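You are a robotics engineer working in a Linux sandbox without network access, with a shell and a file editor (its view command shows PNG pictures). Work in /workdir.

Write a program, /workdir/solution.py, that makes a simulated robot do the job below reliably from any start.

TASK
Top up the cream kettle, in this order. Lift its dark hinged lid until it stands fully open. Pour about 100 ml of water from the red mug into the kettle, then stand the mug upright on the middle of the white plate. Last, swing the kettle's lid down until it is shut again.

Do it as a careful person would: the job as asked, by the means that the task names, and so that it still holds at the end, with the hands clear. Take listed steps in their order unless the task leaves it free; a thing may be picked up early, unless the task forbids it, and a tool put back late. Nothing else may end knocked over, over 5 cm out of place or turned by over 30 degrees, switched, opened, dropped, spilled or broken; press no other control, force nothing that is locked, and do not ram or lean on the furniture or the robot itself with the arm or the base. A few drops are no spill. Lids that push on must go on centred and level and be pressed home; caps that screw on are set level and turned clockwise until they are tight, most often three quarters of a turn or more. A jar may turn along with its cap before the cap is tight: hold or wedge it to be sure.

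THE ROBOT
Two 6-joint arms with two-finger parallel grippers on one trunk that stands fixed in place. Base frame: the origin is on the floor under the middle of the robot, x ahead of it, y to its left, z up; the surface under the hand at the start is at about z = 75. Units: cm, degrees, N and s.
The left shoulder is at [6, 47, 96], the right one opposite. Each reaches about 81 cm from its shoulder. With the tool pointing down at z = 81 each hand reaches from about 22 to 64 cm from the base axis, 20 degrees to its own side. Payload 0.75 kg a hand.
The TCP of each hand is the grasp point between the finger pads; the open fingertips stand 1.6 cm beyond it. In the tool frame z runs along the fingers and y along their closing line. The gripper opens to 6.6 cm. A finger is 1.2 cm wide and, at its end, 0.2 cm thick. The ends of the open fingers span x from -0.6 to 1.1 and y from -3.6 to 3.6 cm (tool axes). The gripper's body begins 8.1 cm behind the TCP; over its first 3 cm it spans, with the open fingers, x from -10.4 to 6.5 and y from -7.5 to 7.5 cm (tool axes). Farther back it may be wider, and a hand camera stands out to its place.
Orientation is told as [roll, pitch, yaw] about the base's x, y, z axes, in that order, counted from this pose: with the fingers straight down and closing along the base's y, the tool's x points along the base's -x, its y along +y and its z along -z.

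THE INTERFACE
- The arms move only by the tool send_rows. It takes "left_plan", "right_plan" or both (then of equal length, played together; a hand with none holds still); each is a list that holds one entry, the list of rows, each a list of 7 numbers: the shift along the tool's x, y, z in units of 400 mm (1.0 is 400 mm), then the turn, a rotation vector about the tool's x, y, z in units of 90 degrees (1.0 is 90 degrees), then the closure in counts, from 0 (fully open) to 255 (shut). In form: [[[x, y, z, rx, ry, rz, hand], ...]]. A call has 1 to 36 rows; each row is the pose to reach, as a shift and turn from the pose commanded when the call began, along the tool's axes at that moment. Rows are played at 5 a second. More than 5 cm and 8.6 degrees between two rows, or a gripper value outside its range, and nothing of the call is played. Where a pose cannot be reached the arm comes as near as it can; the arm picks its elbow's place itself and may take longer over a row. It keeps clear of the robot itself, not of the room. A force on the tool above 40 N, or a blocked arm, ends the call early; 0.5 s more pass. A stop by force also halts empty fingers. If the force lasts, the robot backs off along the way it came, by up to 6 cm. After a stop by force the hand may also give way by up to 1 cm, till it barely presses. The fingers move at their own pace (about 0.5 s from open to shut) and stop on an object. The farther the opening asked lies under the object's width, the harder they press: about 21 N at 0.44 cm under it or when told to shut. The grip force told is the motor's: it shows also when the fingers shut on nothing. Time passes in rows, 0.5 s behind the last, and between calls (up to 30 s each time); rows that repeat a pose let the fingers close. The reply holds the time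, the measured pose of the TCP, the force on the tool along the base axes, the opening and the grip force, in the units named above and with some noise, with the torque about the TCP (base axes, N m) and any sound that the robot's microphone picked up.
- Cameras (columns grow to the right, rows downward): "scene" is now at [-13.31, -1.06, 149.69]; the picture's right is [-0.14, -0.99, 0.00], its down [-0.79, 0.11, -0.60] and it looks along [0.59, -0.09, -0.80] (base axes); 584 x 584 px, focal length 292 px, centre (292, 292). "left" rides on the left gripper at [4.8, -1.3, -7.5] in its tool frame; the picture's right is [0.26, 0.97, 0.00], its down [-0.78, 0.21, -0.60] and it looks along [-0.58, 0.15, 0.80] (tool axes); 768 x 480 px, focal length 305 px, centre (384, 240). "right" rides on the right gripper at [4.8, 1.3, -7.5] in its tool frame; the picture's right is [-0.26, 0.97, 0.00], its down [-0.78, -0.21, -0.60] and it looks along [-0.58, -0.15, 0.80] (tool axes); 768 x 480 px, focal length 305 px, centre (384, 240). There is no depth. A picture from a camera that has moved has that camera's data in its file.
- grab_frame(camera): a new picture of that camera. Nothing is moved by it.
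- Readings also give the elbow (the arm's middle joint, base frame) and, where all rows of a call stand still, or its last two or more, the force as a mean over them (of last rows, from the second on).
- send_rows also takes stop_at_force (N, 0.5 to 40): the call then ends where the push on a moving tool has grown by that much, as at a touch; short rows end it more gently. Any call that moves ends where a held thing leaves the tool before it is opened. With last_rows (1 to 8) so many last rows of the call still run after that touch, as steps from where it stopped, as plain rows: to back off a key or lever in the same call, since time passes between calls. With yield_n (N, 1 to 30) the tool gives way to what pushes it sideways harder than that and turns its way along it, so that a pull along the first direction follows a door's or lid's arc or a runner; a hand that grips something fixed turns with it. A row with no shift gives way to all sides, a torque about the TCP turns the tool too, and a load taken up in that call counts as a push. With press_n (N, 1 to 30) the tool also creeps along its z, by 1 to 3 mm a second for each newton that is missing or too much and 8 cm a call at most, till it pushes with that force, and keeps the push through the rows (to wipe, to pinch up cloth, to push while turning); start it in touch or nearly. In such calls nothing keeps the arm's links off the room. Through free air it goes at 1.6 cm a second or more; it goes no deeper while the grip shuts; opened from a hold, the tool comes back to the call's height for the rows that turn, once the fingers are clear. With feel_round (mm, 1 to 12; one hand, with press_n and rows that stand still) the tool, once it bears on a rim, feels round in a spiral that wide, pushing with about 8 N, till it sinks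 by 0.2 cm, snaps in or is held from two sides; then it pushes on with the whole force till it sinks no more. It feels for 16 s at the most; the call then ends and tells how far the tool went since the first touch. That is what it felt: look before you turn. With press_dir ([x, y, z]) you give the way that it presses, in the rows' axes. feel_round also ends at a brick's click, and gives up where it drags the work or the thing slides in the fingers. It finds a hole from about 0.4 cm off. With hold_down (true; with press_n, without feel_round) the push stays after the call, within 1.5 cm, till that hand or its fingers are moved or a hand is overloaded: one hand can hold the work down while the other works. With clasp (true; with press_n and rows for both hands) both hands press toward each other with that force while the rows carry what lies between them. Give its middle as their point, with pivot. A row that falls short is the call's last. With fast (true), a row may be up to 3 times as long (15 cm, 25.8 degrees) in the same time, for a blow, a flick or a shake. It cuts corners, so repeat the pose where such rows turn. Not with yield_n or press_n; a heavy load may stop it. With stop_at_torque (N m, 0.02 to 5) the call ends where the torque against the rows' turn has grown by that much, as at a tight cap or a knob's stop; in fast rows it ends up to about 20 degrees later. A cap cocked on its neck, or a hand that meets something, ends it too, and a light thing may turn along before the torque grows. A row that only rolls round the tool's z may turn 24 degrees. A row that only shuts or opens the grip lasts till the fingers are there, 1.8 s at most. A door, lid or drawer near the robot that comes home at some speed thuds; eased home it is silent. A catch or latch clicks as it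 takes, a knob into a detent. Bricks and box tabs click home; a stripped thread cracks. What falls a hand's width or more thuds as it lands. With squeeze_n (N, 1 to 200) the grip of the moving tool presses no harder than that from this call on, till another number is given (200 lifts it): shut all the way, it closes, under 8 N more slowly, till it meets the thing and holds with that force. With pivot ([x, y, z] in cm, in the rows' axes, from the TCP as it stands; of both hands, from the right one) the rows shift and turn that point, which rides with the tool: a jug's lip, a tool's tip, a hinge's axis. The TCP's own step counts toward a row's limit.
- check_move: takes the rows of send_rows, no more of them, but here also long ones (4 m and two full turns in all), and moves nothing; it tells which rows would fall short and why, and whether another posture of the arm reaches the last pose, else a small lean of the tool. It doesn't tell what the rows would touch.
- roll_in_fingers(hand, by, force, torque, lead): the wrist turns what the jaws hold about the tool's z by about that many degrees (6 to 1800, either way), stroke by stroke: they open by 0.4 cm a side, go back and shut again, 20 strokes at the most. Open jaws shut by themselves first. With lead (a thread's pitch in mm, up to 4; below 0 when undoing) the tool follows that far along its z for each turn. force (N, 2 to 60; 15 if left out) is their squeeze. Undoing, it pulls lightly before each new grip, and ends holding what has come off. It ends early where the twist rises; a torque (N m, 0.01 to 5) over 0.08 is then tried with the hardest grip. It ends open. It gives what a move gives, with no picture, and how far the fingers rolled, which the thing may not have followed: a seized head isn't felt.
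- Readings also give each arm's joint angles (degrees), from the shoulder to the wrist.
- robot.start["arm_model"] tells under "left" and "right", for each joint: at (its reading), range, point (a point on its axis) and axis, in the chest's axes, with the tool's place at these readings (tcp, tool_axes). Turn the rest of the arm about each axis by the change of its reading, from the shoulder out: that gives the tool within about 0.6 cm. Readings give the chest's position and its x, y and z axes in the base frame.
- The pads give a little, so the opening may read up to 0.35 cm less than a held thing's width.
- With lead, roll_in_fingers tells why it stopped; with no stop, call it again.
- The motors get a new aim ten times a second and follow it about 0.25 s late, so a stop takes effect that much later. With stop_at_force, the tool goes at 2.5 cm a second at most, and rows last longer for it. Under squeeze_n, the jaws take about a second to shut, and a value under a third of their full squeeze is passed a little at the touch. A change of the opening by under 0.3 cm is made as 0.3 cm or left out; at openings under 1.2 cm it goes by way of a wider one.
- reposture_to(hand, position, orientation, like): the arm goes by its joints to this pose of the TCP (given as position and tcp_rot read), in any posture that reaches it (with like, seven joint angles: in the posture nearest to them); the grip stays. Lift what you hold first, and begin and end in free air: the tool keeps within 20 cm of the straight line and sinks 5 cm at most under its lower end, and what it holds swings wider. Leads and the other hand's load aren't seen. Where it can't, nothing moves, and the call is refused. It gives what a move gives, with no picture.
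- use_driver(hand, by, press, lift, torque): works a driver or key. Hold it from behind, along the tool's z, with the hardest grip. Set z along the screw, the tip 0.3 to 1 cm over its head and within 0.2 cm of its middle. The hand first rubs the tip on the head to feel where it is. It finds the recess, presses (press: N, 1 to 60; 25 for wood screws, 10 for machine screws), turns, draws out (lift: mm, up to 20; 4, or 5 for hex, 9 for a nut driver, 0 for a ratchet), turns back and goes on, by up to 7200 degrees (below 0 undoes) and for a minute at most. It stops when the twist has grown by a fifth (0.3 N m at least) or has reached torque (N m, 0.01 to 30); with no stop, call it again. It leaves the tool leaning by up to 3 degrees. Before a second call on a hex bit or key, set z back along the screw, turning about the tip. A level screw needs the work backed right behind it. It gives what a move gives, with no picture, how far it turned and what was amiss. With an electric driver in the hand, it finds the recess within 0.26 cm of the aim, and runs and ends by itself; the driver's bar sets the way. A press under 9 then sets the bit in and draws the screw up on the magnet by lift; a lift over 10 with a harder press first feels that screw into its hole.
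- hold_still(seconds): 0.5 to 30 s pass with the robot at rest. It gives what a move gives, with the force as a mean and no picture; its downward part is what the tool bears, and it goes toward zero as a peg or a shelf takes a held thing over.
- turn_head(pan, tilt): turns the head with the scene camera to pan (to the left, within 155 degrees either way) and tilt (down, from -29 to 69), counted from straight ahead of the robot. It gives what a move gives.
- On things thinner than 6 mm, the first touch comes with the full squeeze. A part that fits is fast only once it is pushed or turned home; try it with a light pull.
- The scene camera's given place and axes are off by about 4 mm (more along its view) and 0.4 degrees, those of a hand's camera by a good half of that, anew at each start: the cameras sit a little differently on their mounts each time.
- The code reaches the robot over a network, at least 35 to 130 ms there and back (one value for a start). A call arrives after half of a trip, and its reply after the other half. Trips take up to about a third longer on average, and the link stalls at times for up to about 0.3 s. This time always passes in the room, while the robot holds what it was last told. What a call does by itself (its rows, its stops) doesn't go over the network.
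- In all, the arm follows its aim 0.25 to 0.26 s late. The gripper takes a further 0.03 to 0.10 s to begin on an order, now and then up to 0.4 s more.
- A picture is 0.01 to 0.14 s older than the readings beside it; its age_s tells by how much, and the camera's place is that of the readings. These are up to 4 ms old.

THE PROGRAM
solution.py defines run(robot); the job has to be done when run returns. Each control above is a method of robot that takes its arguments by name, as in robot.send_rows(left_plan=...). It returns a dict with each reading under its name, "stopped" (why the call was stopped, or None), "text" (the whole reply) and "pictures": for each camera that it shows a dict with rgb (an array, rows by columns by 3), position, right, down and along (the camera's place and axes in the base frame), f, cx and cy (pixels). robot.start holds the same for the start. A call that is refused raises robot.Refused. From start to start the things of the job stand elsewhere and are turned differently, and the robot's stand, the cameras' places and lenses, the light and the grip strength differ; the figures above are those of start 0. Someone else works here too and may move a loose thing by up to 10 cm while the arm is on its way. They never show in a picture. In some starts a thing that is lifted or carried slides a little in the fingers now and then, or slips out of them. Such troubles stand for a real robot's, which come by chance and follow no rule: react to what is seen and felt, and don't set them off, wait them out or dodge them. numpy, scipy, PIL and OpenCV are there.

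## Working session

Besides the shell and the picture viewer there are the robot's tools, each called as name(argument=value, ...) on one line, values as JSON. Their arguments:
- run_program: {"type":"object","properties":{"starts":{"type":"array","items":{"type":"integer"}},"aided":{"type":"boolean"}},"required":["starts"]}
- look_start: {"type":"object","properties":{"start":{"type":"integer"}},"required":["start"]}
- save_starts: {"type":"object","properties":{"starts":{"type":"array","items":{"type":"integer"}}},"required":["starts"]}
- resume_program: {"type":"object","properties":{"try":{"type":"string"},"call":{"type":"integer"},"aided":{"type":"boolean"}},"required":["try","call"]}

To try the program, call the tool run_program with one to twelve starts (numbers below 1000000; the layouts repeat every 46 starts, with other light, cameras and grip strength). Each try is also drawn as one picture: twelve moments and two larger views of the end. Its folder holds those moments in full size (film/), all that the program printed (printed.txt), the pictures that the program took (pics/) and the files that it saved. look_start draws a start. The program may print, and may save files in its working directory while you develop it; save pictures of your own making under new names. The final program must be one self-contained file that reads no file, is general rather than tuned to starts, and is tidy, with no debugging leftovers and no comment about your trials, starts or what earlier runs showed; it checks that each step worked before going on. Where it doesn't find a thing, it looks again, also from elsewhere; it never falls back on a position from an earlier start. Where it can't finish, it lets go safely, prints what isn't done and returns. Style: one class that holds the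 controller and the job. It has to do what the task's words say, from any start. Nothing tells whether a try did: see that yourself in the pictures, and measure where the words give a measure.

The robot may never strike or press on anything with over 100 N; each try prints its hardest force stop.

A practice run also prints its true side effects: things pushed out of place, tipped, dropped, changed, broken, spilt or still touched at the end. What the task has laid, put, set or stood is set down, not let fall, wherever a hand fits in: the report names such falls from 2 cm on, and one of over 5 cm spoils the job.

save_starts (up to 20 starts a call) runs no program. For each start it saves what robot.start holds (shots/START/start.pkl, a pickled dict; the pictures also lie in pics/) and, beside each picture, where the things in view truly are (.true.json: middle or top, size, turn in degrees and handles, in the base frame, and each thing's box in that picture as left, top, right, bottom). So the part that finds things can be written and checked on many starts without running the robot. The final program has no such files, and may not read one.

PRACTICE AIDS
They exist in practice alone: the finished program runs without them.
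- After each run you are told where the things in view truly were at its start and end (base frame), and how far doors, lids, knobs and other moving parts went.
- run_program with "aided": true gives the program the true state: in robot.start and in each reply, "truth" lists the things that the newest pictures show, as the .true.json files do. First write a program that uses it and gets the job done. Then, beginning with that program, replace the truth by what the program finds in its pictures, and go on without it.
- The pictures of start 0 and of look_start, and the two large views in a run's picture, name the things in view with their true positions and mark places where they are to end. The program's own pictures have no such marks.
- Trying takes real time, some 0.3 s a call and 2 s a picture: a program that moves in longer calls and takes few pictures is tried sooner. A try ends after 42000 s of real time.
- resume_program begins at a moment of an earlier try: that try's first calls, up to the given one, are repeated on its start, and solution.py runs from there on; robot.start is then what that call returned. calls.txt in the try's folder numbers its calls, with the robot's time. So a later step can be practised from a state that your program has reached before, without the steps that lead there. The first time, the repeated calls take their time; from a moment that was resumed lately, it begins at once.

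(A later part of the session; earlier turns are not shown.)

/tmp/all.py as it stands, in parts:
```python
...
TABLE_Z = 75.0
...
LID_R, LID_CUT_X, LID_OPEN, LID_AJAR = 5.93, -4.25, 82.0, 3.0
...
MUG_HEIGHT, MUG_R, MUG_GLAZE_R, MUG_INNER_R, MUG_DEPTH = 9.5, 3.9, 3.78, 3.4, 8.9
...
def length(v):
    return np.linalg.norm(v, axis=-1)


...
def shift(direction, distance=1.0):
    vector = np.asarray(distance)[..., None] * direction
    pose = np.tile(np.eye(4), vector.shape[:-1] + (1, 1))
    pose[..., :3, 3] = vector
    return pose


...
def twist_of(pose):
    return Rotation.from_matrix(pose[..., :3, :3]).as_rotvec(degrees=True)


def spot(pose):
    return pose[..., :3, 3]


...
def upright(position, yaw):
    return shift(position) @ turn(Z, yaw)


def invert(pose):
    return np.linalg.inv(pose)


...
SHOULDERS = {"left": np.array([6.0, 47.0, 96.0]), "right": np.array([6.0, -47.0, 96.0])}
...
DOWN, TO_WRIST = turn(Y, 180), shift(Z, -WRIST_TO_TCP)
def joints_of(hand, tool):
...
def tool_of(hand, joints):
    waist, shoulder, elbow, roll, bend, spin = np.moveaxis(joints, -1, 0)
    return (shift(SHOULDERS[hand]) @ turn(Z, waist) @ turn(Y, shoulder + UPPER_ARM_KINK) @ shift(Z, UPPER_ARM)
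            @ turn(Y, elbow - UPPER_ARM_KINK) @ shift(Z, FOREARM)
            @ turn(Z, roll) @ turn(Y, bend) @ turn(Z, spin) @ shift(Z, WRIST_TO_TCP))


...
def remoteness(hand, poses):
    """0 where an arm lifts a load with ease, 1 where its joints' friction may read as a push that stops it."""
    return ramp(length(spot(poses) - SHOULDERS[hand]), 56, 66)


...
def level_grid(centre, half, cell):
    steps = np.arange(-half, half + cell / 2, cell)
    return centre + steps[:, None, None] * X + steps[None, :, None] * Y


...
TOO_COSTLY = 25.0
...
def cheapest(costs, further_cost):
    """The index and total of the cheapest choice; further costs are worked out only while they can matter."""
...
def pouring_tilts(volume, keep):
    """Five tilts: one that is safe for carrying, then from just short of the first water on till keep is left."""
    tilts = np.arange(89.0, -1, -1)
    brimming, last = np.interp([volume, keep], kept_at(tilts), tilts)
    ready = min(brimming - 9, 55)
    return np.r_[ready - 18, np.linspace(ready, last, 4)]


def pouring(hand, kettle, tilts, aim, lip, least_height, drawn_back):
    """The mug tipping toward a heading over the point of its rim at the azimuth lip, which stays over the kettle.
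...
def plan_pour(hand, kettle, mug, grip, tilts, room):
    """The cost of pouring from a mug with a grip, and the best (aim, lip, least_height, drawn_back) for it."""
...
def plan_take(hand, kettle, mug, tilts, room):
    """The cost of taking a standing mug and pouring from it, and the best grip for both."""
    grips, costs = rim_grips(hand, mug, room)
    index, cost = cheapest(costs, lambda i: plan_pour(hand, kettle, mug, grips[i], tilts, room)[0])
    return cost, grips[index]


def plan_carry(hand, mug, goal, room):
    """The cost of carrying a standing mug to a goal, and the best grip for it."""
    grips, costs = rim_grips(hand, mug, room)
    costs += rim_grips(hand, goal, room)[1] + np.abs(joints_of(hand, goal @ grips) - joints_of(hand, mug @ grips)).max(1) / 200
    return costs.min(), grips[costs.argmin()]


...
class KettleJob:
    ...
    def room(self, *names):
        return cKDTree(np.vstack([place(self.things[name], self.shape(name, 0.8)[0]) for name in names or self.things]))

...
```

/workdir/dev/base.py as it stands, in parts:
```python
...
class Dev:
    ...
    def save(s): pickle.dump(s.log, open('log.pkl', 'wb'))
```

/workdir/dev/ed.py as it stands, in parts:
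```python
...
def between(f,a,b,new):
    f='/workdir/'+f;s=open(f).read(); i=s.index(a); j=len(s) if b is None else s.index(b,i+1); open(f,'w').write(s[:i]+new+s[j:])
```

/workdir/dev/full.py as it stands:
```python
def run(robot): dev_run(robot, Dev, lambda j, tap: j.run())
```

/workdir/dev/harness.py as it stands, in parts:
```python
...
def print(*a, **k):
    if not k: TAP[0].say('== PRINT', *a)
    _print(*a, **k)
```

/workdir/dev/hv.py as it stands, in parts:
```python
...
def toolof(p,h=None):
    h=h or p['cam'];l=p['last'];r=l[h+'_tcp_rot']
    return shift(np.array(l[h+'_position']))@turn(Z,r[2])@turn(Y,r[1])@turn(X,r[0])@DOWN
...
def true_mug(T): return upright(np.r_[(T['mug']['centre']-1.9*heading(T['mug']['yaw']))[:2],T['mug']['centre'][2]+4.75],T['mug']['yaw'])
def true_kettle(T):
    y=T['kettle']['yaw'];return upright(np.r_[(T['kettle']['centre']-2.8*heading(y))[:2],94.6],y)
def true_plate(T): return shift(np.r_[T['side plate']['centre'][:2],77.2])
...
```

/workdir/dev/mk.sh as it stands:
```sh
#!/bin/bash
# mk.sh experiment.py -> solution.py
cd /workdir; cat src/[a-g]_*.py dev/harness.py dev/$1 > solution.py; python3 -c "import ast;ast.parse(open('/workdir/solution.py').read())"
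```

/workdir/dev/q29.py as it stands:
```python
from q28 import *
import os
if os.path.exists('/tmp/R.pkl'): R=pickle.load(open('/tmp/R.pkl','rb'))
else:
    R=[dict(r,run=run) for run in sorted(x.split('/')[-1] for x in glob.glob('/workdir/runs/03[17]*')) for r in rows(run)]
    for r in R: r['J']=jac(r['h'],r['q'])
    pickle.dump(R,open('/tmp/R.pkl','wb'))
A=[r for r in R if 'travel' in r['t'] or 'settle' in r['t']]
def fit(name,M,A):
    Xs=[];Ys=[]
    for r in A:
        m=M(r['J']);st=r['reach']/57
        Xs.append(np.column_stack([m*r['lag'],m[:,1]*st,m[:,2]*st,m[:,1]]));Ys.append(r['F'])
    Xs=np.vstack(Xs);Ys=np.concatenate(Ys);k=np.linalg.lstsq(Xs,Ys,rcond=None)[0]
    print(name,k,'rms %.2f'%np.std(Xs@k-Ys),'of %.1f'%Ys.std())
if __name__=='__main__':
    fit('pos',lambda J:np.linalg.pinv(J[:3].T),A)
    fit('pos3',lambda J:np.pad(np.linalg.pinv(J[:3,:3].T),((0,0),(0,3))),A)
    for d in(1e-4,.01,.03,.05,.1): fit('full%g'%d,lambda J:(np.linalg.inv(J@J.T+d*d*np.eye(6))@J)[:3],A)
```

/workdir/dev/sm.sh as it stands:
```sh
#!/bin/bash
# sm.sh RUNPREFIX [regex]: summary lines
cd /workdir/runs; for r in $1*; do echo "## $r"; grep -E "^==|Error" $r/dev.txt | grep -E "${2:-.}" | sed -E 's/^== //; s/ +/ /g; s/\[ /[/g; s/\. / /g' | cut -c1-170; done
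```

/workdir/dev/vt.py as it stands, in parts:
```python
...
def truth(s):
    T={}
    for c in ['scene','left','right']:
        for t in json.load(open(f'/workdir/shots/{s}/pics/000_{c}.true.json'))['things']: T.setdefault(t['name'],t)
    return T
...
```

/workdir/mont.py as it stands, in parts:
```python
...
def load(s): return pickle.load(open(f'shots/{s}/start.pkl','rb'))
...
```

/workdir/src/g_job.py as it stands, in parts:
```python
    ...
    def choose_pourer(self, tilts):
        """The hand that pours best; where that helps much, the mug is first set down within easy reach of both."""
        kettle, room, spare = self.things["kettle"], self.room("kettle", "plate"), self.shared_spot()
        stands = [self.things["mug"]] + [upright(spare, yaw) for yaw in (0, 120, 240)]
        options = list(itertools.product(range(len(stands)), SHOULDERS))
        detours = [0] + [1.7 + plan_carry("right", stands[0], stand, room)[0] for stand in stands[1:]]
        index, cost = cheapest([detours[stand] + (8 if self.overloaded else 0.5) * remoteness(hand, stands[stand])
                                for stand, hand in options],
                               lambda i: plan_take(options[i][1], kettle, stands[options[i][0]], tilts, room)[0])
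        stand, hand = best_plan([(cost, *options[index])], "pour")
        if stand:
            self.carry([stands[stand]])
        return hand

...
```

```bash
cd /workdir/dev; ./sm.sh 040_start58;  grep -vE "PIC|sight" ../runs/040_start58/dev.txt | cut -c1-135 | tail -40
```

```text
## 040_start58
survey lid 82.0 kettle [39 13.3 94.6] 98 q0.72 mug [27.9 -13.1 84.5] -124 q0.74 plate [30.2 -34.3 77.2] 0 q0.98
plan pour 2.4 0 right
gauge 143 [4.9 4.8 4.82 4.88]
plan pour 2.3
hold -1.5 [-27.3 -2.2] w 0.69 tilt 1.5 sh 0.84 1 err [0.2 -0 -0.2]
plan pour 1.2 [90 165 3.5 6 ]
hold -1.5 [-20.2 0.1] w 0.57 tilt 37.1 sh 0.87 37 err [-0.4 1 0 ]
plan pour 2.4 [90 180 3.5 6 ]
hold -1.5 [-19.9 0.2] w 0.57 tilt 30.3 sh 0.81 30 err [-0.2 1 0.1]
confirm kettle [0.02 0.02]
hold -1.4 [-20.6 -0.2] w 0.57 tilt 46.7 sh 0.83 47 err [-0.4 1 0 ]
PRINT trouble: the right arm was stopped: stopped in row 3 (right hand): the force on the tool passed its limit at 40 N (the readings are from after the stop); the comman
PRINT trouble: the right arm was stopped: stopped in row 8 (right hand): the force on the tool passed its limit at 40 N (the readings are from after the stop); the comman
PRINT trouble: the right arm was stopped: stopped in row 5 (right hand): the force on the tool passed its limit at 40 N (the readings are from after the stop); the comman
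PRINT trouble: the right arm was stopped: stopped in row 7 (right hand): the force on the tool passed its limit at 40 N (the readings are from after the stop); the comman
PRINT trouble: the right arm was stopped: stopped in row 6 (right hand): the force on the tool passed its limit at 40 N (the readings are from after the stop); the comman
PRINT trouble: the right arm was stopped: stopped in row 7 (right hand): the force on the tool passed its limit at 40 N (the readings are from after the stop); the comman
20 visit>travel>move r t 379.6 [ 26.2 -15.8  94.9] e [ 0.2 -0.2  0.3] F [ -9 -12  -4] w 6.59 | lid 76.1 K [39.0,16.5,84.8] 98.0 0 M [27
22 visit>travel>move r t 383.9 [ 28.2 -17.7  97.6] e [ 0.2 -0.4  0.2] F [ 7 11 -1] w 6.59 | lid 76.1 K [39.0,16.5,84.8] 98.0 0 M [27.4,
23 visit>travel>move r t 388.8 [ 22.6 -17.1  94.9] e [-7.4  2.4  2.2] F [10 10  0] w 6.59 | lid 76.1 K [39.0,16.5,84.8] 98.0 0 M [27.4,
24 visit>travel>move r t 393.8 [ 29.9 -19.5  93. ] e [-0.1 -0.   0.3] F [12  8 -4] w 6.59 | lid 76.1 K [39.0,16.5,84.8] 98.0 0 M [27.4,
== gauge 143 [4.9  4.8  4.82 4.88]
== plan pour 2.3
26 reach>travel>move r t 403.0 [ 28.3 -14.5  96.9] e [ 0.4 -0.5  0.2] F [ -9 -13  -4] w 3.21 | lid 76.1 K [39.0,16.5,84.8] 98.0 0 M [27
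27 reach>travel>move r t 406.5 [ 24.8 -12.7  89.7] e [ 0.3 -0.1  0.3] F [ -6 -17  -1] w 3.21 | lid 76.1 K [39.0,16.5,84.8] 98.0 0 M [27
29 reach>settle>move r t 409.2 [ 24.9 -13.5  87.1] e [ 0.3 -0.2  0.2] F [ 5 12 -5] w 3.21 | lid 76.1 K [39.0,16.5,84.8] 98.0 0 M [27.4,
30 reach>settle>move r t 411.1 [ 25.  -13.5  83.3] e [ 0.3 -0.1  0.4] F [1 3 6] w 3.21 | lid 76.1 K [39.0,16.5,84.8] 98.0 0 M [27.4,-14
31 pick_up>pinch>grip r t 413.3 [ 24.9 -13.6  83.1] e [ 0.3 -0.3  0.1] F [2 3 5] w 0.69 | lid 76.1 K [39.0,16.5,84.8] 98.0 0 M [27.4,-1
32 pour>pick_up>move r t 415.3 [ 24.8 -13.7  85.2] e [ 0.1 -0.3 -0.2] F [  0  -1 -14] w 0.69 | lid 76.1 K [39.0,16.5,84.8] 98.0 0 M [27
== hold -1.5 [-27.3  -2.2] w 0.69 tilt 1.5 sh 0.84 1 err [ 0.2 -0.  -0.2]
== plan pour 1.2 [ 90.  165.    3.5   6. ]
34 tip>travel>move r t 422.9 [ 40.1 -12.3  98.8] e [ 0.1 -0.4  0.4] F [-10 -13  -8] w 0.57 | lid 76.1 K [39.0,16.5,84.8] 98.0 0 M [42.6
35 tip>travel>move r t 428.0 [ 46.2  -4.9 103.2] e [  0.7 -10.9  -3.5] F [-11 -18  -9] w 0.57 | lid 76.1 K [39.0,16.5,84.8] 98.0 0 M [4
36 tip>travel>move r t 433.2 [ 45.5   5.5 107.4] e [ 0.1 -0.5  0.6] F [-13 -24 -10] w 0.57 | lid 76.1 K [39.0,16.5,84.8] 98.0 0 M [46.2
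== hold -1.5 [-20.2   0.1] w 0.57 tilt 37.1 sh 0.87 37 err [-0.4  1.   0. ]
== plan pour 2.4 [ 90.  180.    3.5   6. ]
38 tip>travel>move r t 436.5 [ 45.    4.8 106.4] e [ 0.1 -0.3  0. ] F [-12 -23 -10] w 0.57 | lid 76.1 K [39.0,16.5,84.8] 98.0 0 M [46.0
== hold -1.5 [-19.9   0.2] w 0.57 tilt 30.3 sh 0.81 30 err [-0.2  1.   0.1]
== confirm kettle [0.02 0.02]
41 pour>tip>move r t 442.3 [ 44.2   9.4 106.3] e [ 0.2 -0.2 -0.2] F [ 0 -5 -2] w 0.57 | lid 76.1 K [39.0,16.5,84.8] 98.0 0 M [46.1,12.4
== hold -1.4 [-20.6  -0.2] w 0.57 tilt 46.7 sh 0.83 47 err [-0.4  1.   0. ]
43 tip>settle>move r t 443.9 [ 44.3   9.4 106. ] e [ 0.3 -0.2 -0.5] F [10 22 -4] w 0.57 | lid 76.1 K [39.0,16.5,84.8] 98.0 0 M [46.2,12
44 tip>settle>move r t 445.5 [ 44.3   9.3 106. ] e [ 0.3 -0.3 -0.6] F [  4  14 -11] w 0.57 | lid 76.1 K [39.0,16.5,84.8] 98.0 0 M [46.2
45 tip>settle>move r t 447.3 [ 44.2   9.5 106.3] e [ 0.2 -0.1 -0.3] F [  9  20 -10] w 0.57 | lid 76.1 K [39.0,16.5,84.8] 98.0 0 M [46.1
46 pour>tip>move r t 448.2 [ 44.1   9.4 105.4] e [2.3 0.2 1.6] F [ -9 -23 -10] w 0.57 | lid 76.1 K [39.0,16.5,84.8] 98.0 0 M [46.0,12.3
== PRINT trouble: the right arm was stopped: stopped in row 3 (right hand): the force on the tool passed its limit at 40 N (the reading
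47 come_clear>put_back>move r t 450.4 [ 44.7   8.2 104.7] e [-0.2  3.2 -1.7] F [3 7 3] w 0.57 | lid 76.1 K [39.0,16.5,84.8] 98.0 0 M [4
== PRINT trouble: the right arm was stopped: stopped in row 8 (right hand): the force on the tool passed its limit at 40 N (the reading
48 come_clear>put_back>move r t 451.8 [ 44.8   7.8 104. ] e [-0.1  2.7 -2.4] F [ -7 -19  -6] w 0.55 | lid 76.1 K [39.0,16.5,84.8] 98.0 
== PRINT trouble: the right arm was stopped: stopped in row 5 (right hand): the force on the tool passed its limit at 40 N (the reading
49 come_clear>put_back>move r t 453.6 [ 45.    7.1 103.8] e [ 0.1  2.1 -2.6] F [-3 -9 -4] w 0.52 | lid 76.2 K [39.0,16.5,84.8] 98.0 0 M
== PRINT trouble: the right arm was stopped: stopped in row 7 (right hand): the force on the tool passed its limit at 40 N (the reading
50 come_clear>put_back>move r t 455.2 [ 44.9   6.6 103.8] e [ 0.   1.6 -2.6] F [-3 -8 -2] w 0.5 | lid 76.2 K [39.0,16.5,84.8] 98.0 0 M 
== PRINT trouble: the right arm was stopped: stopped in row 6 (right hand): the force on the tool passed its limit at 40 N (the reading
51 come_clear>put_back>move r t 457.1 [ 45.2   5.6 103.8] e [ 0.3  0.6 -2.6] F [-1 -2  1] w 0.49 | lid 76.2 K [39.0,16.5,84.8] 98.0 0 M
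== PRINT trouble: the right arm was stopped: stopped in row 7 (right hand): the force on the tool passed its limit at 40 N (the reading
cpu 57.553277324
```

```bash
cd /workdir/dev; cat hv.py | head -30; cat > q36.py <<'E'
from hv import *
import pickle
np.set_printoptions(precision=2,suppress=True,linewidth=230)
def jac(h,q):
    T=tool_of(h,q);J=[]
    for i in range(6):
        d=np.zeros(6);d[i]=1e-3;U=tool_of(h,q+d)
        J.append(np.r_[(spot(U)-spot(T))/100,np.radians(twist_of(U@invert(T)))]/np.radians(1e-3))
    return np.array(J).T
D=[]
for f in sorted(sum((glob.glob(f'/workdir/runs/{p}*/log.pkl') for p in sys.argv[1:]),[])):
    L=pickle.load(open(f,'rb'))
    for n,(t,x) in enumerate(L[:-1]):
        h=[h for h in SHOULDERS if n and h+'_plan' in x['args']]
        if not h or x['stopped'] or 'out of reach' in x['text']: continue
        h=h[0];q=joints_of(h,toolof({'last':x},h));c=L[n+1][1]['job']['commanded'][h]
        tau=jac(h,q).T@np.r_[x[h+'_force'],x[h+'_moment']]
        T=tool_of(h,q);d=length((spot(T)-SHOULDERS[h])[:2]);dw=length((spot(T@TO_WRIST)-SHOULDERS[h])[:2])
        D.append(dict(run=f.split('/')[-2],h=h,n=n,q=q,lag=c-q,tau=tau,load=bool(x['job']['holder']),d=d,dw=dw,F=length(np.array(x[h+'_force']))))
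pickle.dump(D,open('/workdir/v/fr.pkl','wb'));print(len(D))
from PIL import Image,ImageDraw
im=Image.new('RGB',(1500,1000),'white');dr=ImageDraw.Draw(im)
def sc(k,xs,ys,cs,t):
    ox,oy=500*(k%3),500*(k//3);x0,x1=np.percentile(xs,[0,100]);y0,y1=np.percentile(ys,[0.1,99.9])
    for x,y,c in zip(xs,ys,cs): 
        if y0<=y<=y1: u,v=ox+30+450*(x-x0)/(x1-x0),oy+470-450*(y-y0)/(y1-y0);dr.ellipse((u-1,v-1,u+1,v+1),fill=c)
    dr.text((ox+30,oy+2),f'{t} x {x0:.1f}..{x1:.1f} y {y0:.1f}..{y1:.1f}',fill='black')
cs=['red' if '58' in d['run'] and d['load'] else 'orange' if '58' in d['run'] else 'blue' if d['load'] else 'gray' for d in D]
for k in range(3):
    sc(k,[d['lag'][k] for d in D],[d['tau'][k] for d in D],cs,f'tau{k} vs lag')
    sc(3+k,[d['dw']*.6+d['d']*.4 for d in D],[d['tau'][k] for d in D],cs,f'tau{k} vs reach')
im.save('/workdir/v/a.png')
E
python3 q36.py 031 037 040
```

```text
import time,vt,sys,glob
_s=''.join(open(f).read() for f in sorted(glob.glob('/workdir/src/[a-g]_*.py')));open('/tmp/all.py','w').write(_s);exec(compile(_s,'/tmp/all.py','exec'))
np.set_printoptions(precision=2,suppress=True,linewidth=200)
def toolof(p,h=None):
    h=h or p['cam'];l=p['last'];r=l[h+'_tcp_rot']
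    return shift(np.array(l[h+'_position']))@turn(Z,r[2])@turn(Y,r[1])@turn(X,r[0])@DOWN
def prep(p):
    p['hidden']=finger_mask(p,toolof(p),p['last'][p['cam']+'_gripper_width']);return p
def draw(p,pts,im=None,col=(0,255,0)):
    if im is None:
        im=(255*(p['rgb']/255.)**.7).astype(np.uint8)
        if 'hidden' in p: im[cv2.Canny(p['hidden'].astype(np.uint8)*255,50,100)>0]=(0,0,255)
    for u,v in np.rint(project(p,pts)).astype(int):
        if 0<=v<im.shape[0] and 0<=u<im.shape[1]: im[v,u]=col
    return im
def true_mug(T): return upright(np.r_[(T['mug']['centre']-1.9*heading(T['mug']['yaw']))[:2],T['mug']['centre'][2]+4.75],T['mug']['yaw'])
def true_kettle(T):
    y=T['kettle']['yaw'];return upright(np.r_[(T['kettle']['centre']-2.8*heading(y))[:2],94.6],y)
def true_plate(T): return shift(np.r_[T['side plate']['centre'][:2],77.2])
def corrected(p,J=None):
    J=J or p['job'];h=p['cam'];p=dict(p);t0=toolof(p);P=np.eye(4);P[:3]=np.column_stack([p[k] for k in ('right','down','along','position')])
    t1=tool_of(h,joints_of(h,t0)+J['offsets'][h]);P=t1@shift(J['camera_shift'][h])@invert(t0)@P;p.update(zip(('right','down','along','position'),P[:3].T));p['pose']=P;p['tool']=t1
    p['hidden']=finger_mask(p,t1,p['last'][h+'_gripper_width']);return p
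2865
```

View /workdir/v/a.png

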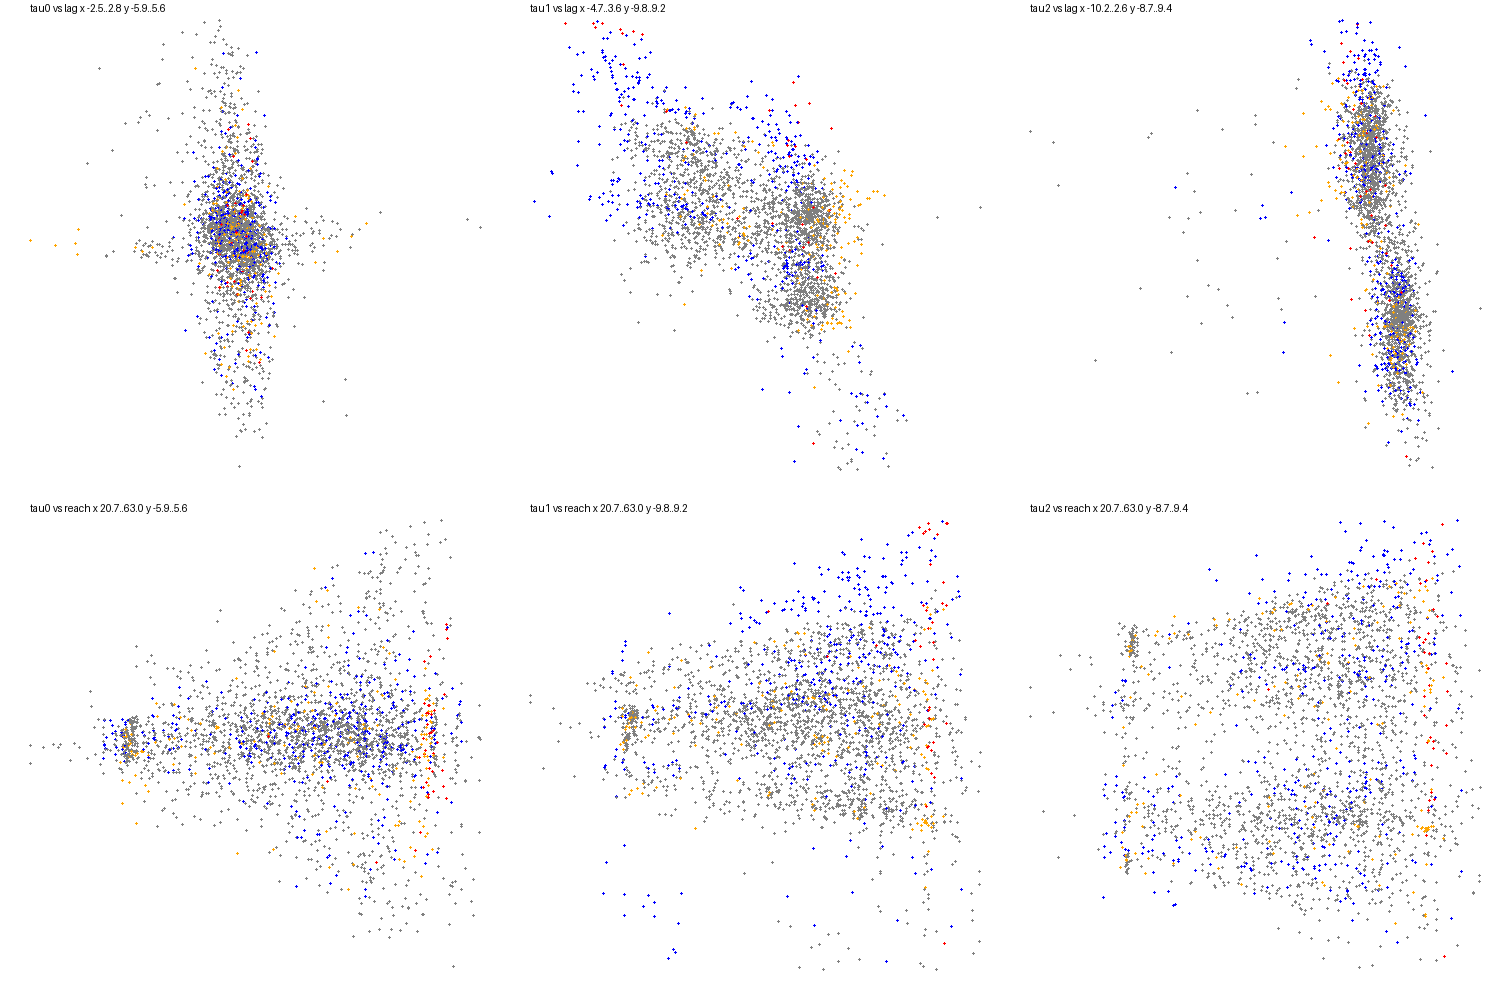

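```bash
cd /workdir/dev; sed -i "s/np.r_\[x\[h+'_force'\],x\[h+'_moment'\]\]/np.r_[x[h+'_force'],0*np.array(x[h+'_moment'])]/" q36.py; python3 q36.py 031 037 040; python3 - <<'E'
import pickle,numpy as np
D=pickle.load(open('/workdir/v/fr.pkl','rb'))
for k in range(3):
    x=np.array([d['lag'][k] for d in D]);y=np.array([d['tau'][k] for d in D]);m=abs(x)<2.5+3*(k==1)
    print(k,np.corrcoef(x[m],y[m])[0,1])
# per start: shoulder lag when lifting, against reach
for run in sorted({d['run'] for d in D}):
    out=[]
    for h in('left','right'):
      for load in (0,1):
        S=[d for d in D if d['run']==run and d['h']==h and d['load']==load and d['lag'][1]<-1]
        if len(S)<2: out.append('   -   ');continue
        r=np.array([d['dw']*.6+d['d']*.4 for d in S]);l=np.array([d['lag'][1] for d in S])
        out.append('%.3f(%2d)'%(np.percentile(-l/r,75),r.max()))
    print(run,*out)
E
```

```text
2865
0 -0.2052871300434204
1 -0.5635156834672063
2 -0.6893242643214602
031_start25 0.038(60) 0.051(58) 0.048(60) 0.060(60)
031_start29 0.042(55) 0.057(52) 0.049(47) 0.064(47)
031_start48 0.051(58) 0.061(57) 0.061(61) 0.149(47)
031_start56 0.034(60) 0.049(56) 0.045(51) 0.057(51)
031_start67 0.049(58) 0.066(58) 0.040(58) 0.058(52)
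031_start80 0.035(56) 0.045(54) 0.044(52) 0.053(49)
037_start46 0.036(55) 0.050(55) 0.033(40) 0.052(44)
037_start47 0.035(61) 0.048(59) 0.043(43) 0.048(45)
037_start50 0.054(56) 0.070(54) 0.051(54) 0.069(54)
037_start52 0.042(53) 0.058(51) 0.051(53) 0.064(53)
037_start54 0.036(59) 0.053(58) 0.038(44) 0.051(43)
037_start58 0.036(59) 0.060(59) 0.039(56)    -   
037_start60 0.055(53) 0.072(52) 0.046(48) 0.062(55)
037_start62 0.037(56) 0.054(56) 0.047(48) 0.061(48)
037_start68 0.037(56) 0.053(56) 0.037(55) 0.044(42)
037_start70 0.039(53) 0.058(52) 0.048(48) 0.062(53)
040_start58    -       -    0.031(43) 0.061(59)
```

```bash
cd /workdir/dev; cat q33.py; echo ----; cat q34.py; echo ---; python3 q33.py
```

```text
from hv import *
for s in range(36):
    T=vt.truth(s);m=true_mug(T);k=true_kettle(T);p=np.array(T['side plate']['centre'])
    print(s,'M',spot(m)[:2].round(0),'dL %.0f dR %.0f'%tuple(length((spot(m)-SHOULDERS[h])[:2]) for h in SHOULDERS),end=' | ' if s%3<2 else '\n')
----
from q29 import *
for r in R:
    if 'pick_up>move' in r['t']:
        T=tool_of(r['h'],r['q']);print(r['run'][9:],r['h'][0],'d %.0f q %.0f %.0f'%(length((spot(T)-SHOULDERS[r['h']])[:2]),*r['q'][1:3]),'lag',r['lag'][1:3].round(1),'t %.1f %.1f'%tuple(r['tau'][1:3]),end=' | ');n=globals().get('n',0)+1
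        if n%3==0: print()
---
0 M [28. -9.] dL 60 dR 45 | 1 M [ 31. -14.] dL 66 dR 41 | 2 M [34. -5.] dL 59 dR 50
3 M [ 32. -18.] dL 70 dR 39 | 4 M [41. -8.] dL 65 dR 53 | 5 M [ 24. -13.] dL 63 dR 38
6 M [33.  4.] dL 51 dR 58 | 7 M [31.  2.] dL 52 dR 55 | 8 M [ 27. -16.] dL 67 dR 37
9 M [32. -8.] dL 61 dR 46 | 10 M [39. -3.] dL 60 dR 55 | 11 M [30.  9.] dL 45 dR 61
12 M [ 28. -13.] dL 64 dR 41 | 13 M [28. -6.] dL 58 dR 46 | 14 M [39.  3.] dL 55 dR 60
15 M [ 33. -26.] dL 78 dR 34 | 16 M [34. -8.] dL 62 dR 48 | 17 M [32. -5.] dL 58 dR 49
18 M [ 37. -14.] dL 68 dR 46 | 19 M [ 35. -11.] dL 64 dR 46 | 20 M [34. -8.] dL 62 dR 48
21 M [38. -3.] dL 59 dR 55 | 22 M [ 30. -11.] dL 62 dR 44 | 23 M [31.  0.] dL 53 dR 54
24 M [33.  2.] dL 53 dR 56 | 25 M [50. -1.] dL 65 dR 64 | 26 M [40.  4.] dL 55 dR 62
27 M [30. -6.] dL 58 dR 48 | 28 M [41.  5.] dL 55 dR 63 | 29 M [31. -4.] dL 57 dR 50
30 M [30.  5.] dL 49 dR 57 | 31 M [ 36. -18.] dL 71 dR 42 | 32 M [34. -0.] dL 55 dR 55
33 M [ 28. -16.] dL 66 dR 38 | 34 M [35. -4.] dL 59 dR 52 | 35 M [ 39. -17.] dL 72 dR 44
```

```bash
cd /workdir/dev; cat ed.py; cat > q37.py <<'E'
from hv import *
import pickle
from multiprocessing import Pool
def one(s):
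    st=pickle.load(open(f'/workdir/shots/{s}/start.pkl','rb'))
    T=vt.truth(s)
    class R: start=st
    j=KettleJob(R);j.things=dict(kettle=true_kettle(T),mug=true_mug(T),plate=true_plate(T));j.lid_angle=LID_OPEN;j.overview=st['pictures']['scene']
    tilts=pouring_tilts(150,50);kettle,room,spare=j.things['kettle'],j.room('kettle','plate'),None
    places=level_grid(np.array([41,0,TABLE_Z]),14,1.0).reshape(-1,3)
    costs=np.max([length(places-sh) for sh in SHOULDERS.values()],0)-3*np.minimum(room.query(places+6*Z)[0],13)
    spare=places[costs.argmin()]+MUG_HEIGHT*Z
    stands=[j.things['mug']]+[upright(spare,y) for y in(0,120,240)]
    out=[]
    for i,S in enumerate(stands):
        det=0 if i==0 else 1.7+plan_carry('right',stands[0],S,room)[0]
        for h in SHOULDERS:
            if length(spot(kettle)-SHOULDERS[h])>80: continue
            c,g=plan_take(h,kettle,S,tilts,room)
            if c>=TOO_COSTLY: continue
            w=plan_pour(h,kettle,S,g,tilts,room)[1];M=np.concatenate([[S],pouring(h,kettle,tilts,*w)])
            d=length(spot(M@shift(Z,-5))-SHOULDERS[h]);Q=joints_of(h,M@g)
            out.append(dict(i=i,h=h,c=c+det,ds=length(spot(S)-SHOULDERS[h]),dk=length(spot(kettle)-SHOULDERS[h]),dp=d[1:].max(),el=Q[:,2].min(),w=w,dr=length(spot(stands[0])-SHOULDERS['right'])))
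    return out
if __name__=='__main__':
    with Pool(2) as p: O=p.map(one,range(36),1)
    pickle.dump(O,open('/workdir/v/ch.pkl','wb'))
E
time python3 q37.py; cat > q38.py <<'E'
import pickle,numpy as np
O=pickle.load(open('/workdir/v/ch.pkl','rb'))
r=lambda d:np.clip((d-56)/10,0,1)
for s,o in enumerate(O):
    t=[]
    for K in(0,2,8):
        b=min(o,key=lambda x:x['c']+K*r(max(x['ds'],x['dk'])));t.append('%s%s c%.1f ds%.0f dk%.0f dp%.0f el%.0f h%.0f'%(b['h'][0],'*' if b['i'] else ' ',b['c'],b['ds'],b['dk'],b['dp'],b['el'],b['w'][2]))
    print(s,*[x if not k or x!=t[k-1] else '=' for k,x in enumerate(t)],sep=' | ')
E
python3 q38.py
```

```text
def sub(f,a,b):
    f='/workdir/'+f;s=open(f).read(); assert s.count(a)==1,(f,a,s.count(a)); open(f,'w').write(s.replace(a,b))
def between(f,a,b,new):
    f='/workdir/'+f;s=open(f).read(); i=s.index(a); j=len(s) if b is None else s.index(b,i+1); open(f,'w').write(s[:i]+new+s[j:])
Still running in the background as job /tmp/bash_jobs.1000/f293a18917ab (pid 5202).
```

```bash
cat /tmp/bash_jobs.1000/f293a18917ab/stdout | tail -36; cat /tmp/bash_jobs.1000/f293a18917ab/stderr
```

```text
0 | l  c1.5 ds61 dk49 dp57 el56 h4 | = | l* c2.7 ds53 dk49 dp58 el52 h4
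1 | l  c2.3 ds67 dk53 dp50 el53 h4 | l* c2.5 ds53 dk53 dp50 el64 h4 | =
2 | l  c2.9 ds60 dk57 dp62 el58 h12 | = | l* c4.9 ds53 dk57 dp62 el58 h12
3 | l* c5.9 ds53 dk59 dp61 el54 h12 | = | =
4 | l* c4.6 ds53 dk59 dp64 el55 h10 | = | =
5 | r  c1.6 ds40 dk66 dp67 el57 h4 | = | l* c5.0 ds53 dk60 dp64 el56 h12
6 | l  c1.7 ds52 dk52 dp58 el65 h6 | = | =
7 | l  c2.8 ds53 dk55 dp61 el55 h12 | = | =
8 | l* c5.3 ds62 dk56 dp62 el57 h12 | = | =
9 | l  c2.7 ds62 dk52 dp55 el57 h12 | = | l* c4.4 ds53 dk52 dp56 el57 h12
10 | l  c3.9 ds61 dk63 dp67 el57 h12 | = | =
11 | l  c0.7 ds46 dk50 dp52 el55 h4 | = | =
12 | l  c2.1 ds65 dk47 dp55 el53 h4 | l* c3.2 ds55 dk47 dp54 el53 h4 | =
13 | l  c2.2 ds59 dk52 dp60 el60 h10 | = | l* c4.2 ds53 dk52 dp60 el60 h10
14 | l  c1.5 ds56 dk52 dp58 el73 h4 | = | =
15 | r  c2.0 ds36 dk66 dp67 el60 h4 | l* c3.3 ds58 dk49 dp57 el52 h4 | =
16 | l  c1.8 ds63 dk56 dp61 el59 h4 | l* c3.0 ds53 dk56 dp60 el61 h4 | =
17 | l  c2.1 ds59 dk53 dp59 el59 h6 | = | l* c3.9 ds53 dk53 dp59 el59 h6
18 | l* c5.1 ds53 dk61 dp66 el55 h12 | = | =
19 | l  c2.6 ds65 dk52 dp60 el57 h6 | l* c3.6 ds55 dk52 dp60 el57 h4 | =
20 | l  c2.7 ds63 dk58 dp67 el53 h6 | = | l* c3.7 ds53 dk58 dp64 el52 h4
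21 | l  c6.8 ds60 dk67 dp71 el47 h12 | = | =
22 | l  c2.8 ds63 dk55 dp64 el59 h6 | l* c3.3 ds53 dk55 dp62 el56 h4 | =
23 | l  c1.6 ds54 dk50 dp59 el57 h4 | = | =
24 | l  c1.8 ds54 dk55 dp63 el56 h4 | = | =
25 | l  c1.4 ds66 dk52 dp51 el58 h4 | = | l* c4.4 ds53 dk52 dp55 el60 h4
26 | l  c1.2 ds56 dk57 dp61 el61 h4 | = | =
27 | l  c0.5 ds59 dk48 dp50 el67 h4 | = | l* c2.2 ds53 dk48 dp51 el64 h4
28 | l  c0.4 ds56 dk50 dp49 el56 h4 | = | =
29 | l  c2.9 ds58 dk55 dp60 el54 h12 | = | =
30 | l  c2.4 ds50 dk54 dp60 el59 h6 | = | =
31 | l* c2.4 ds53 dk53 dp59 el60 h4 | = | =
32 | l  c0.5 ds56 dk42 dp48 el61 h4 | = | =
33 | l* c2.5 ds53 dk53 dp56 el66 h4 | = | =
34 | l  c2.1 ds60 dk54 dp56 el57 h10 | = | l* c4.1 ds53 dk54 dp56 el57 h10
35 | l* c2.7 ds53 dk56 dp57 el56 h4 | = | =

real	18m25.061s
user	34m35.772s
sys	1m1.978s
```

```bash
cd /workdir/dev; cat > _e.py <<'E'
from ed import *
between('src/g_job.py','        index, cost = cheapest([detours','        stand, hand = best_plan','''        stretches = np.array([remoteness(hand, np.array([stands[stand], kettle])).max() for stand, hand in options])
        index, cost = cheapest(np.repeat(detours, len(SHOULDERS)) + (8 if self.overloaded else 2) * stretches,
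                               lambda i: plan_take(options[i][1], kettle, stands[options[i][0]], tilts, room)[0])
''')
E
python3 _e.py; ./mk.sh full.py
```

```text
(no output)
```

run_program(starts=[58,51,61,63,64,65,69,72], aided=true)

```text
start 58: the program ran to its end; ended at 779 s after 241 calls; force stops 0; side effects: none; picture: runs/041_start58/film.png
truly, at the start (base frame, cm): kettle lid middle [39.2, 13.7, 94.9], turned to -0.0 degrees (shut 0.0, open 82.0); mug middle [27.4, -14.4, 79.7], turned -121.0 degrees; kettle middle [38.9, 16.5, 84.8], turned 97.0 degrees; side plate middle [31.2, -34.2, 76.1], turned 93.0 degrees
truly, at the end (base frame, cm): kettle lid middle [39.3, 13.8, 94.9], turned to -0.0 degrees (shut 0.0, open 82.0); mug middle [29.7, -35.9, 80.2], turned -135.0 degrees; kettle middle [38.9, 16.6, 84.8], turned 98.0 degrees; side plate middle [31.2, -34.2, 76.1], turned 93.0 degrees; lid middle [52.0, 37.0, 85.3], turned -80.0 degrees; teaspoon middle [30.0, 65.0, 75.7], turned -90.0 degrees; dial middle [50.0, 74.5, 79.8], turned to 0.0 degrees (shut 0.0, open 355.0); choc spread jar middle [52.0, 37.0, 80.5], turned -80.0 degrees; kitchen timer middle [50.0, 74.5, 76.7], turned -75.0 degrees
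truly, parts that move: kettle lid turns from 0 (shut) to 82 (open) degrees: -0 at the start, -0 to 82 on the way, -0 at the end; dial turns from 0 (shut) to 355 (open) degrees: 0 at the start, 0 to 0 on the way, 0 at the end; kitchen scale tare button slides from 0 (shut) to 2 (open) mm: -0 at the start, -0 to -0 on the way, -0 at the end; kettle switch turns from 0 (shut) to 14 (open) degrees: -0 at the start, -0 to -0 on the way, 0 at the end
poured about 94 ml
done

start 51: the program ran to its end; ended at 647 s after 215 calls; force stops 0; side effects: none; picture: runs/041_start51/film.png
truly, at the start (base frame, cm): kettle lid middle [47.2, 3.9, 94.9], turned to -0.0 degrees (shut 0.0, open 82.0); mug middle [24.9, -14.6, 79.7], turned -59.0 degrees; kettle middle [46.8, 6.7, 84.8], turned 99.0 degrees; side plate middle [30.8, -48.8, 76.1], turned -98.0 degrees; lid middle [52.0, 32.0, 85.3], turned -80.0 degrees
truly, at the end (base frame, cm): kettle lid middle [47.3, 4.1, 94.9], turned to -0.0 degrees (shut 0.0, open 82.0); mug middle [31.8, -50.2, 80.2], turned -51.0 degrees; kettle middle [46.7, 6.8, 84.8], turned 102.0 degrees; side plate middle [30.8, -48.8, 76.1], turned -98.0 degrees; teaspoon middle [30.0, 60.0, 75.7], turned -90.0 degrees; dial middle [50.0, 69.5, 79.8], turned to 0.0 degrees (shut 0.0, open 355.0); lid middle [52.0, 32.0, 85.3], turned -80.0 degrees; kitchen timer middle [50.0, 69.5, 76.7], turned -75.0 degrees
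truly, parts that move: kettle lid turns from 0 (shut) to 82 (open) degrees: -0 at the start, -0 to 82 on the way, -0 at the end; dial turns from 0 (shut) to 355 (open) degrees: 0 at the start, 0 to 0 on the way, 0 at the end; kettle switch turns from 0 (shut) to 14 (open) degrees: -0 at the start, -0 to -0 on the way, 0 at the end; kitchen scale tare button slides from 0 (shut) to 2 (open) mm: -0 at the start, -0 to -0 on the way, -0 at the end
poured about 89 ml
done

start 61: the program ran to its end; ended at 790 s after 259 calls; force stops 0; side effects: spilled 9 ml or g; something was spilt; picture: runs/041_start61/film.png
truly, at the start (base frame, cm): kettle lid middle [38.2, 10.4, 94.9], turned to -0.0 degrees (shut 0.0, open 82.0); mug middle [31.1, -25.4, 79.7], turned 171.0 degrees; kettle middle [38.7, 13.2, 84.8], turned 82.0 degrees; side plate middle [30.6, -43.8, 76.1], turned 169.0 degrees
truly, at the end (base frame, cm): kettle lid middle [38.3, 10.7, 94.9], turned to -0.0 degrees (shut 0.0, open 82.0); mug middle [29.1, -42.1, 80.2], turned 138.0 degrees; kettle middle [38.7, 13.4, 84.8], turned 84.0 degrees; side plate middle [30.6, -43.8, 76.1], turned 169.0 degrees; lid middle [52.0, 37.0, 85.3], turned -80.0 degrees; teaspoon middle [30.0, 65.0, 75.7], turned -90.0 degrees; dial middle [50.0, 74.5, 79.8], turned to 0.0 degrees (shut 0.0, open 355.0); choc spread jar middle [52.0, 37.0, 80.5], turned -80.0 degrees; kitchen timer middle [50.0, 74.5, 76.7], turned -75.0 degrees
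truly, parts that move: kettle lid turns from 0 (shut) to 82 (open) degrees: -0 at the start, -0 to 82 on the way, -0 at the end; dial turns from 0 (shut) to 355 (open) degrees: 0 at the start, 0 to 0 on the way, 0 at the end; kitchen scale tare button slides from 0 (shut) to 2 (open) mm: -0 at the start, -0 to -0 on the way, -0 at the end; kettle switch turns from 0 (shut) to 14 (open) degrees: 0 at the start, 0 to 0 on the way, 0 at the end
trouble: the mug has slid to the fingertips
trouble: the right arm was stopped: stopped in row 14 (right hand): the held thing left the tool; the commanded pose is now the measured one
poured about 96 ml
done

start 63: the program ran to its end; ended at 646 s after 216 calls; force stops 0; side effects: none; picture: runs/041_start63/film.png
truly, at the start (base frame, cm): kettle lid middle [47.9, 14.1, 94.9], turned to -0.0 degrees (shut 0.0, open 82.0); mug middle [29.7, -5.3, 79.7], turned 179.0 degrees; kettle middle [48.5, 16.9, 84.8], turned 79.0 degrees; side plate middle [29.9, -34.9, 76.1], turned 179.0 degrees; lid middle [52.0, 37.0, 85.3], turned -80.0 degrees
truly, at the end (base frame, cm): kettle lid middle [47.8, 14.4, 94.9], turned to -0.0 degrees (shut 0.0, open 82.0); mug middle [28.0, -34.6, 80.2], turned 178.0 degrees; kettle middle [48.1, 17.2, 84.8], turned 85.0 degrees; side plate middle [29.9, -34.9, 76.1], turned 179.0 degrees; lid middle [52.0, 37.0, 85.3], turned -80.0 degrees; teaspoon middle [30.0, 65.0, 75.7], turned -90.0 degrees; dial middle [50.0, 74.5, 79.8], turned to 0.0 degrees (shut 0.0, open 355.0); choc spread jar middle [52.0, 37.0, 80.5], turned -80.0 degrees
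truly, parts that move: kettle lid turns from 0 (shut) to 82 (open) degrees: -0 at the start, -0 to 82 on the way, -0 at the end; dial turns from 0 (shut) to 355 (open) degrees: 0 at the start, 0 to 0 on the way, 0 at the end; kettle switch turns from 0 (shut) to 14 (open) degrees: -0 at the start, -0 to -0 on the way, 0 at the end; kitchen scale tare button slides from 0 (shut) to 2 (open) mm: -0 at the start, -0 to -0 on the way, -0 at the end
poured about 95 ml
done

start 64: the program ran to its end; ended at 654 s after 231 calls; force stops 0; side effects: none; picture: runs/041_start64/film.png
truly, at the start (base frame, cm): kettle lid middle [54.2, 10.3, 94.9], turned to -0.0 degrees (shut 0.0, open 82.0); mug middle [38.2, -15.3, 79.7], turned -54.0 degrees; kettle middle [53.1, 12.8, 84.8], turned 115.0 degrees; side plate middle [35.7, -39.2, 76.1], turned -88.0 degrees; teaspoon middle [35.0, 65.0, 75.7], turned -90.0 degrees
truly, at the end (base frame, cm): kettle lid middle [54.2, 10.5, 94.9], turned to -0.0 degrees (shut 0.0, open 82.0); mug middle [35.2, -40.7, 80.2], turned -107.0 degrees; kettle middle [53.0, 13.0, 84.8], turned 117.0 degrees; side plate middle [35.7, -39.2, 76.1], turned -88.0 degrees; teaspoon middle [35.0, 65.0, 75.7], turned -90.0 degrees; lid middle [57.0, 37.0, 85.3], turned -80.0 degrees; dial middle [55.0, 74.5, 79.8], turned to 0.0 degrees (shut 0.0, open 355.0)
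truly, parts that move: kettle lid turns from 0 (shut) to 82 (open) degrees: -0 at the start, -0 to 82 on the way, -0 at the end; dial turns from 0 (shut) to 355 (open) degrees: 0 at the start, 0 to 0 on the way, 0 at the end; kettle switch turns from 0 (shut) to 14 (open) degrees: 0 at the start, 0 to 0 on the way, 0 at the end
poured about 100 ml
done

start 65: the program ran to its end; ended at 779 s after 238 calls; force stops 2, the hardest at 40 N; side effects: none; picture: runs/041_start65/film.png
truly, at the start (base frame, cm): kettle lid middle [46.3, 14.7, 94.9], turned to -0.0 degrees (shut 0.0, open 82.0); mug middle [35.3, -12.3, 79.7], turned -70.0 degrees; kettle middle [43.8, 13.6, 84.8], turned -155.0 degrees; side plate middle [29.8, -32.4, 76.1], turned -5.0 degrees; kettle switch middle [37.5, 21.3, 77.2], turned to -0.0 degrees (shut 0.0, open 14.0)
truly, at the end (base frame, cm): kettle lid middle [46.2, 14.7, 94.9], turned to -0.0 degrees (shut 0.0, open 82.0); mug middle [27.9, -32.6, 80.2], turned -170.0 degrees; kettle middle [43.6, 13.7, 84.8], turned -157.0 degrees; side plate middle [29.8, -32.4, 76.1], turned -5.0 degrees; lid middle [52.0, 37.0, 85.3], turned -80.0 degrees; teaspoon middle [30.0, 65.0, 75.7], turned -90.0 degrees; dial middle [50.0, 74.5, 79.8], turned to 0.0 degrees (shut 0.0, open 355.0); choc spread jar middle [52.0, 37.0, 80.5], turned -80.0 degrees
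truly, parts that move: kettle lid turns from 0 (shut) to 82 (open) degrees: -0 at the start, -0 to 82 on the way, -0 at the end; kettle switch turns from 0 (shut) to 14 (open) degrees: -0 at the start, -0 to -0 on the way, 0 at the end; dial turns from 0 (shut) to 355 (open) degrees: 0 at the start, 0 to 0 on the way, 0 at the end; kitchen scale tare button slides from 0 (shut) to 2 (open) mm: -0 at the start, -0 to -0 on the way, -0 at the end
trouble: the left arm was stopped: stopped in row 6 (left hand): the force on the tool passed its limit at 40 N (the readings are from after the stop); the commanded pose is now the measured one
trouble: the left arm was stopped: stopped in row 5 (left hand): the force on the tool passed its limit at 40 N (the readings are from after the stop); the commanded pose is now the measured one
poured about 97 ml
done

start 69: the program ran to its end; ended at 690 s after 217 calls; force stops 0; side effects: none; picture: runs/041_start69/film.png
truly, at the start (base frame, cm): kettle lid middle [47.8, 19.2, 94.9], turned to -0.0 degrees (shut 0.0, open 82.0); mug middle [30.3, 1.8, 79.7], turned 129.0 degrees; kettle middle [47.9, 22.0, 84.8], turned 90.0 degrees; side plate middle [28.9, -21.8, 76.1], turned -83.0 degrees; lid middle [52.0, 42.0, 85.3], turned -80.0 degrees
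truly, at the end (base frame, cm): kettle lid middle [47.8, 20.5, 94.9], turned to -0.0 degrees (shut 0.0, open 82.0); mug middle [29.7, -20.2, 80.2], turned 66.0 degrees; kettle middle [47.4, 23.2, 84.8], turned 100.0 degrees; side plate middle [28.9, -21.8, 76.1], turned -83.0 degrees; lid middle [52.0, 42.0, 85.3], turned -80.0 degrees; teaspoon middle [30.0, 70.0, 75.7], turned -90.0 degrees; choc spread jar middle [52.0, 42.0, 80.5], turned -80.0 degrees; dial middle [50.0, 79.5, 79.8], turned to 0.0 degrees (shut 0.0, open 355.0)
truly, parts that move: kettle lid turns from 0 (shut) to 82 (open) degrees: -0 at the start, -0 to 82 on the way, -0 at the end; dial turns from 0 (shut) to 355 (open) degrees: 0 at the start, 0 to 0 on the way, 0 at the end; kitchen scale tare button slides from 0 (shut) to 2 (open) mm: -0 at the start, -0 to -0 on the way, -0 at the end; kettle switch turns from 0 (shut) to 14 (open) degrees: -0 at the start, -0 to -0 on the way, 0 at the end
poured about 93 ml
done

start 72: the program ran to its end; ended at 604 s after 207 calls; force stops 0; side effects: none; picture: runs/041_start72/film.png
truly, at the start (base frame, cm): kettle lid middle [59.4, 28.2, 94.9], turned to -0.0 degrees (shut 0.0, open 82.0); mug middle [38.2, 3.7, 79.7], turned -159.0 degrees; kettle middle [59.3, 25.4, 84.8], turned -92.0 degrees; side plate middle [33.6, -25.9, 76.1], turned 0.0 degrees; kettle switch middle [49.6, 23.3, 77.2], turned to -0.0 degrees (shut 0.0, open 14.0)
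truly, at the end (base frame, cm): kettle lid middle [59.1, 28.3, 94.9], turned to -0.0 degrees (shut 0.0, open 82.0); mug middle [32.1, -26.2, 80.2], turned -169.0 degrees; kettle middle [59.0, 25.5, 84.8], turned -91.0 degrees; side plate middle [33.6, -25.9, 76.1], turned 1.0 degrees; lid middle [62.0, 47.0, 85.3], turned -80.0 degrees; teaspoon middle [40.0, 75.0, 75.7], turned -90.0 degrees
truly, parts that move: kettle lid turns from 0 (shut) to 82 (open) degrees: -0 at the start, -0 to 81.9 on the way, -0 at the end; kettle switch turns from 0 (shut) to 14 (open) degrees: -0 at the start, -0 to -0 on the way, 0 at the end; kitchen scale tare button slides from 0 (shut) to 2 (open) mm: -0 at the start, -0 to -0 on the way, -0 at the end; dial turns from 0 (shut) to 355 (open) degrees: 0 at the start, 0 to 0 on the way, 0 at the end
poured about 100 ml
done
```

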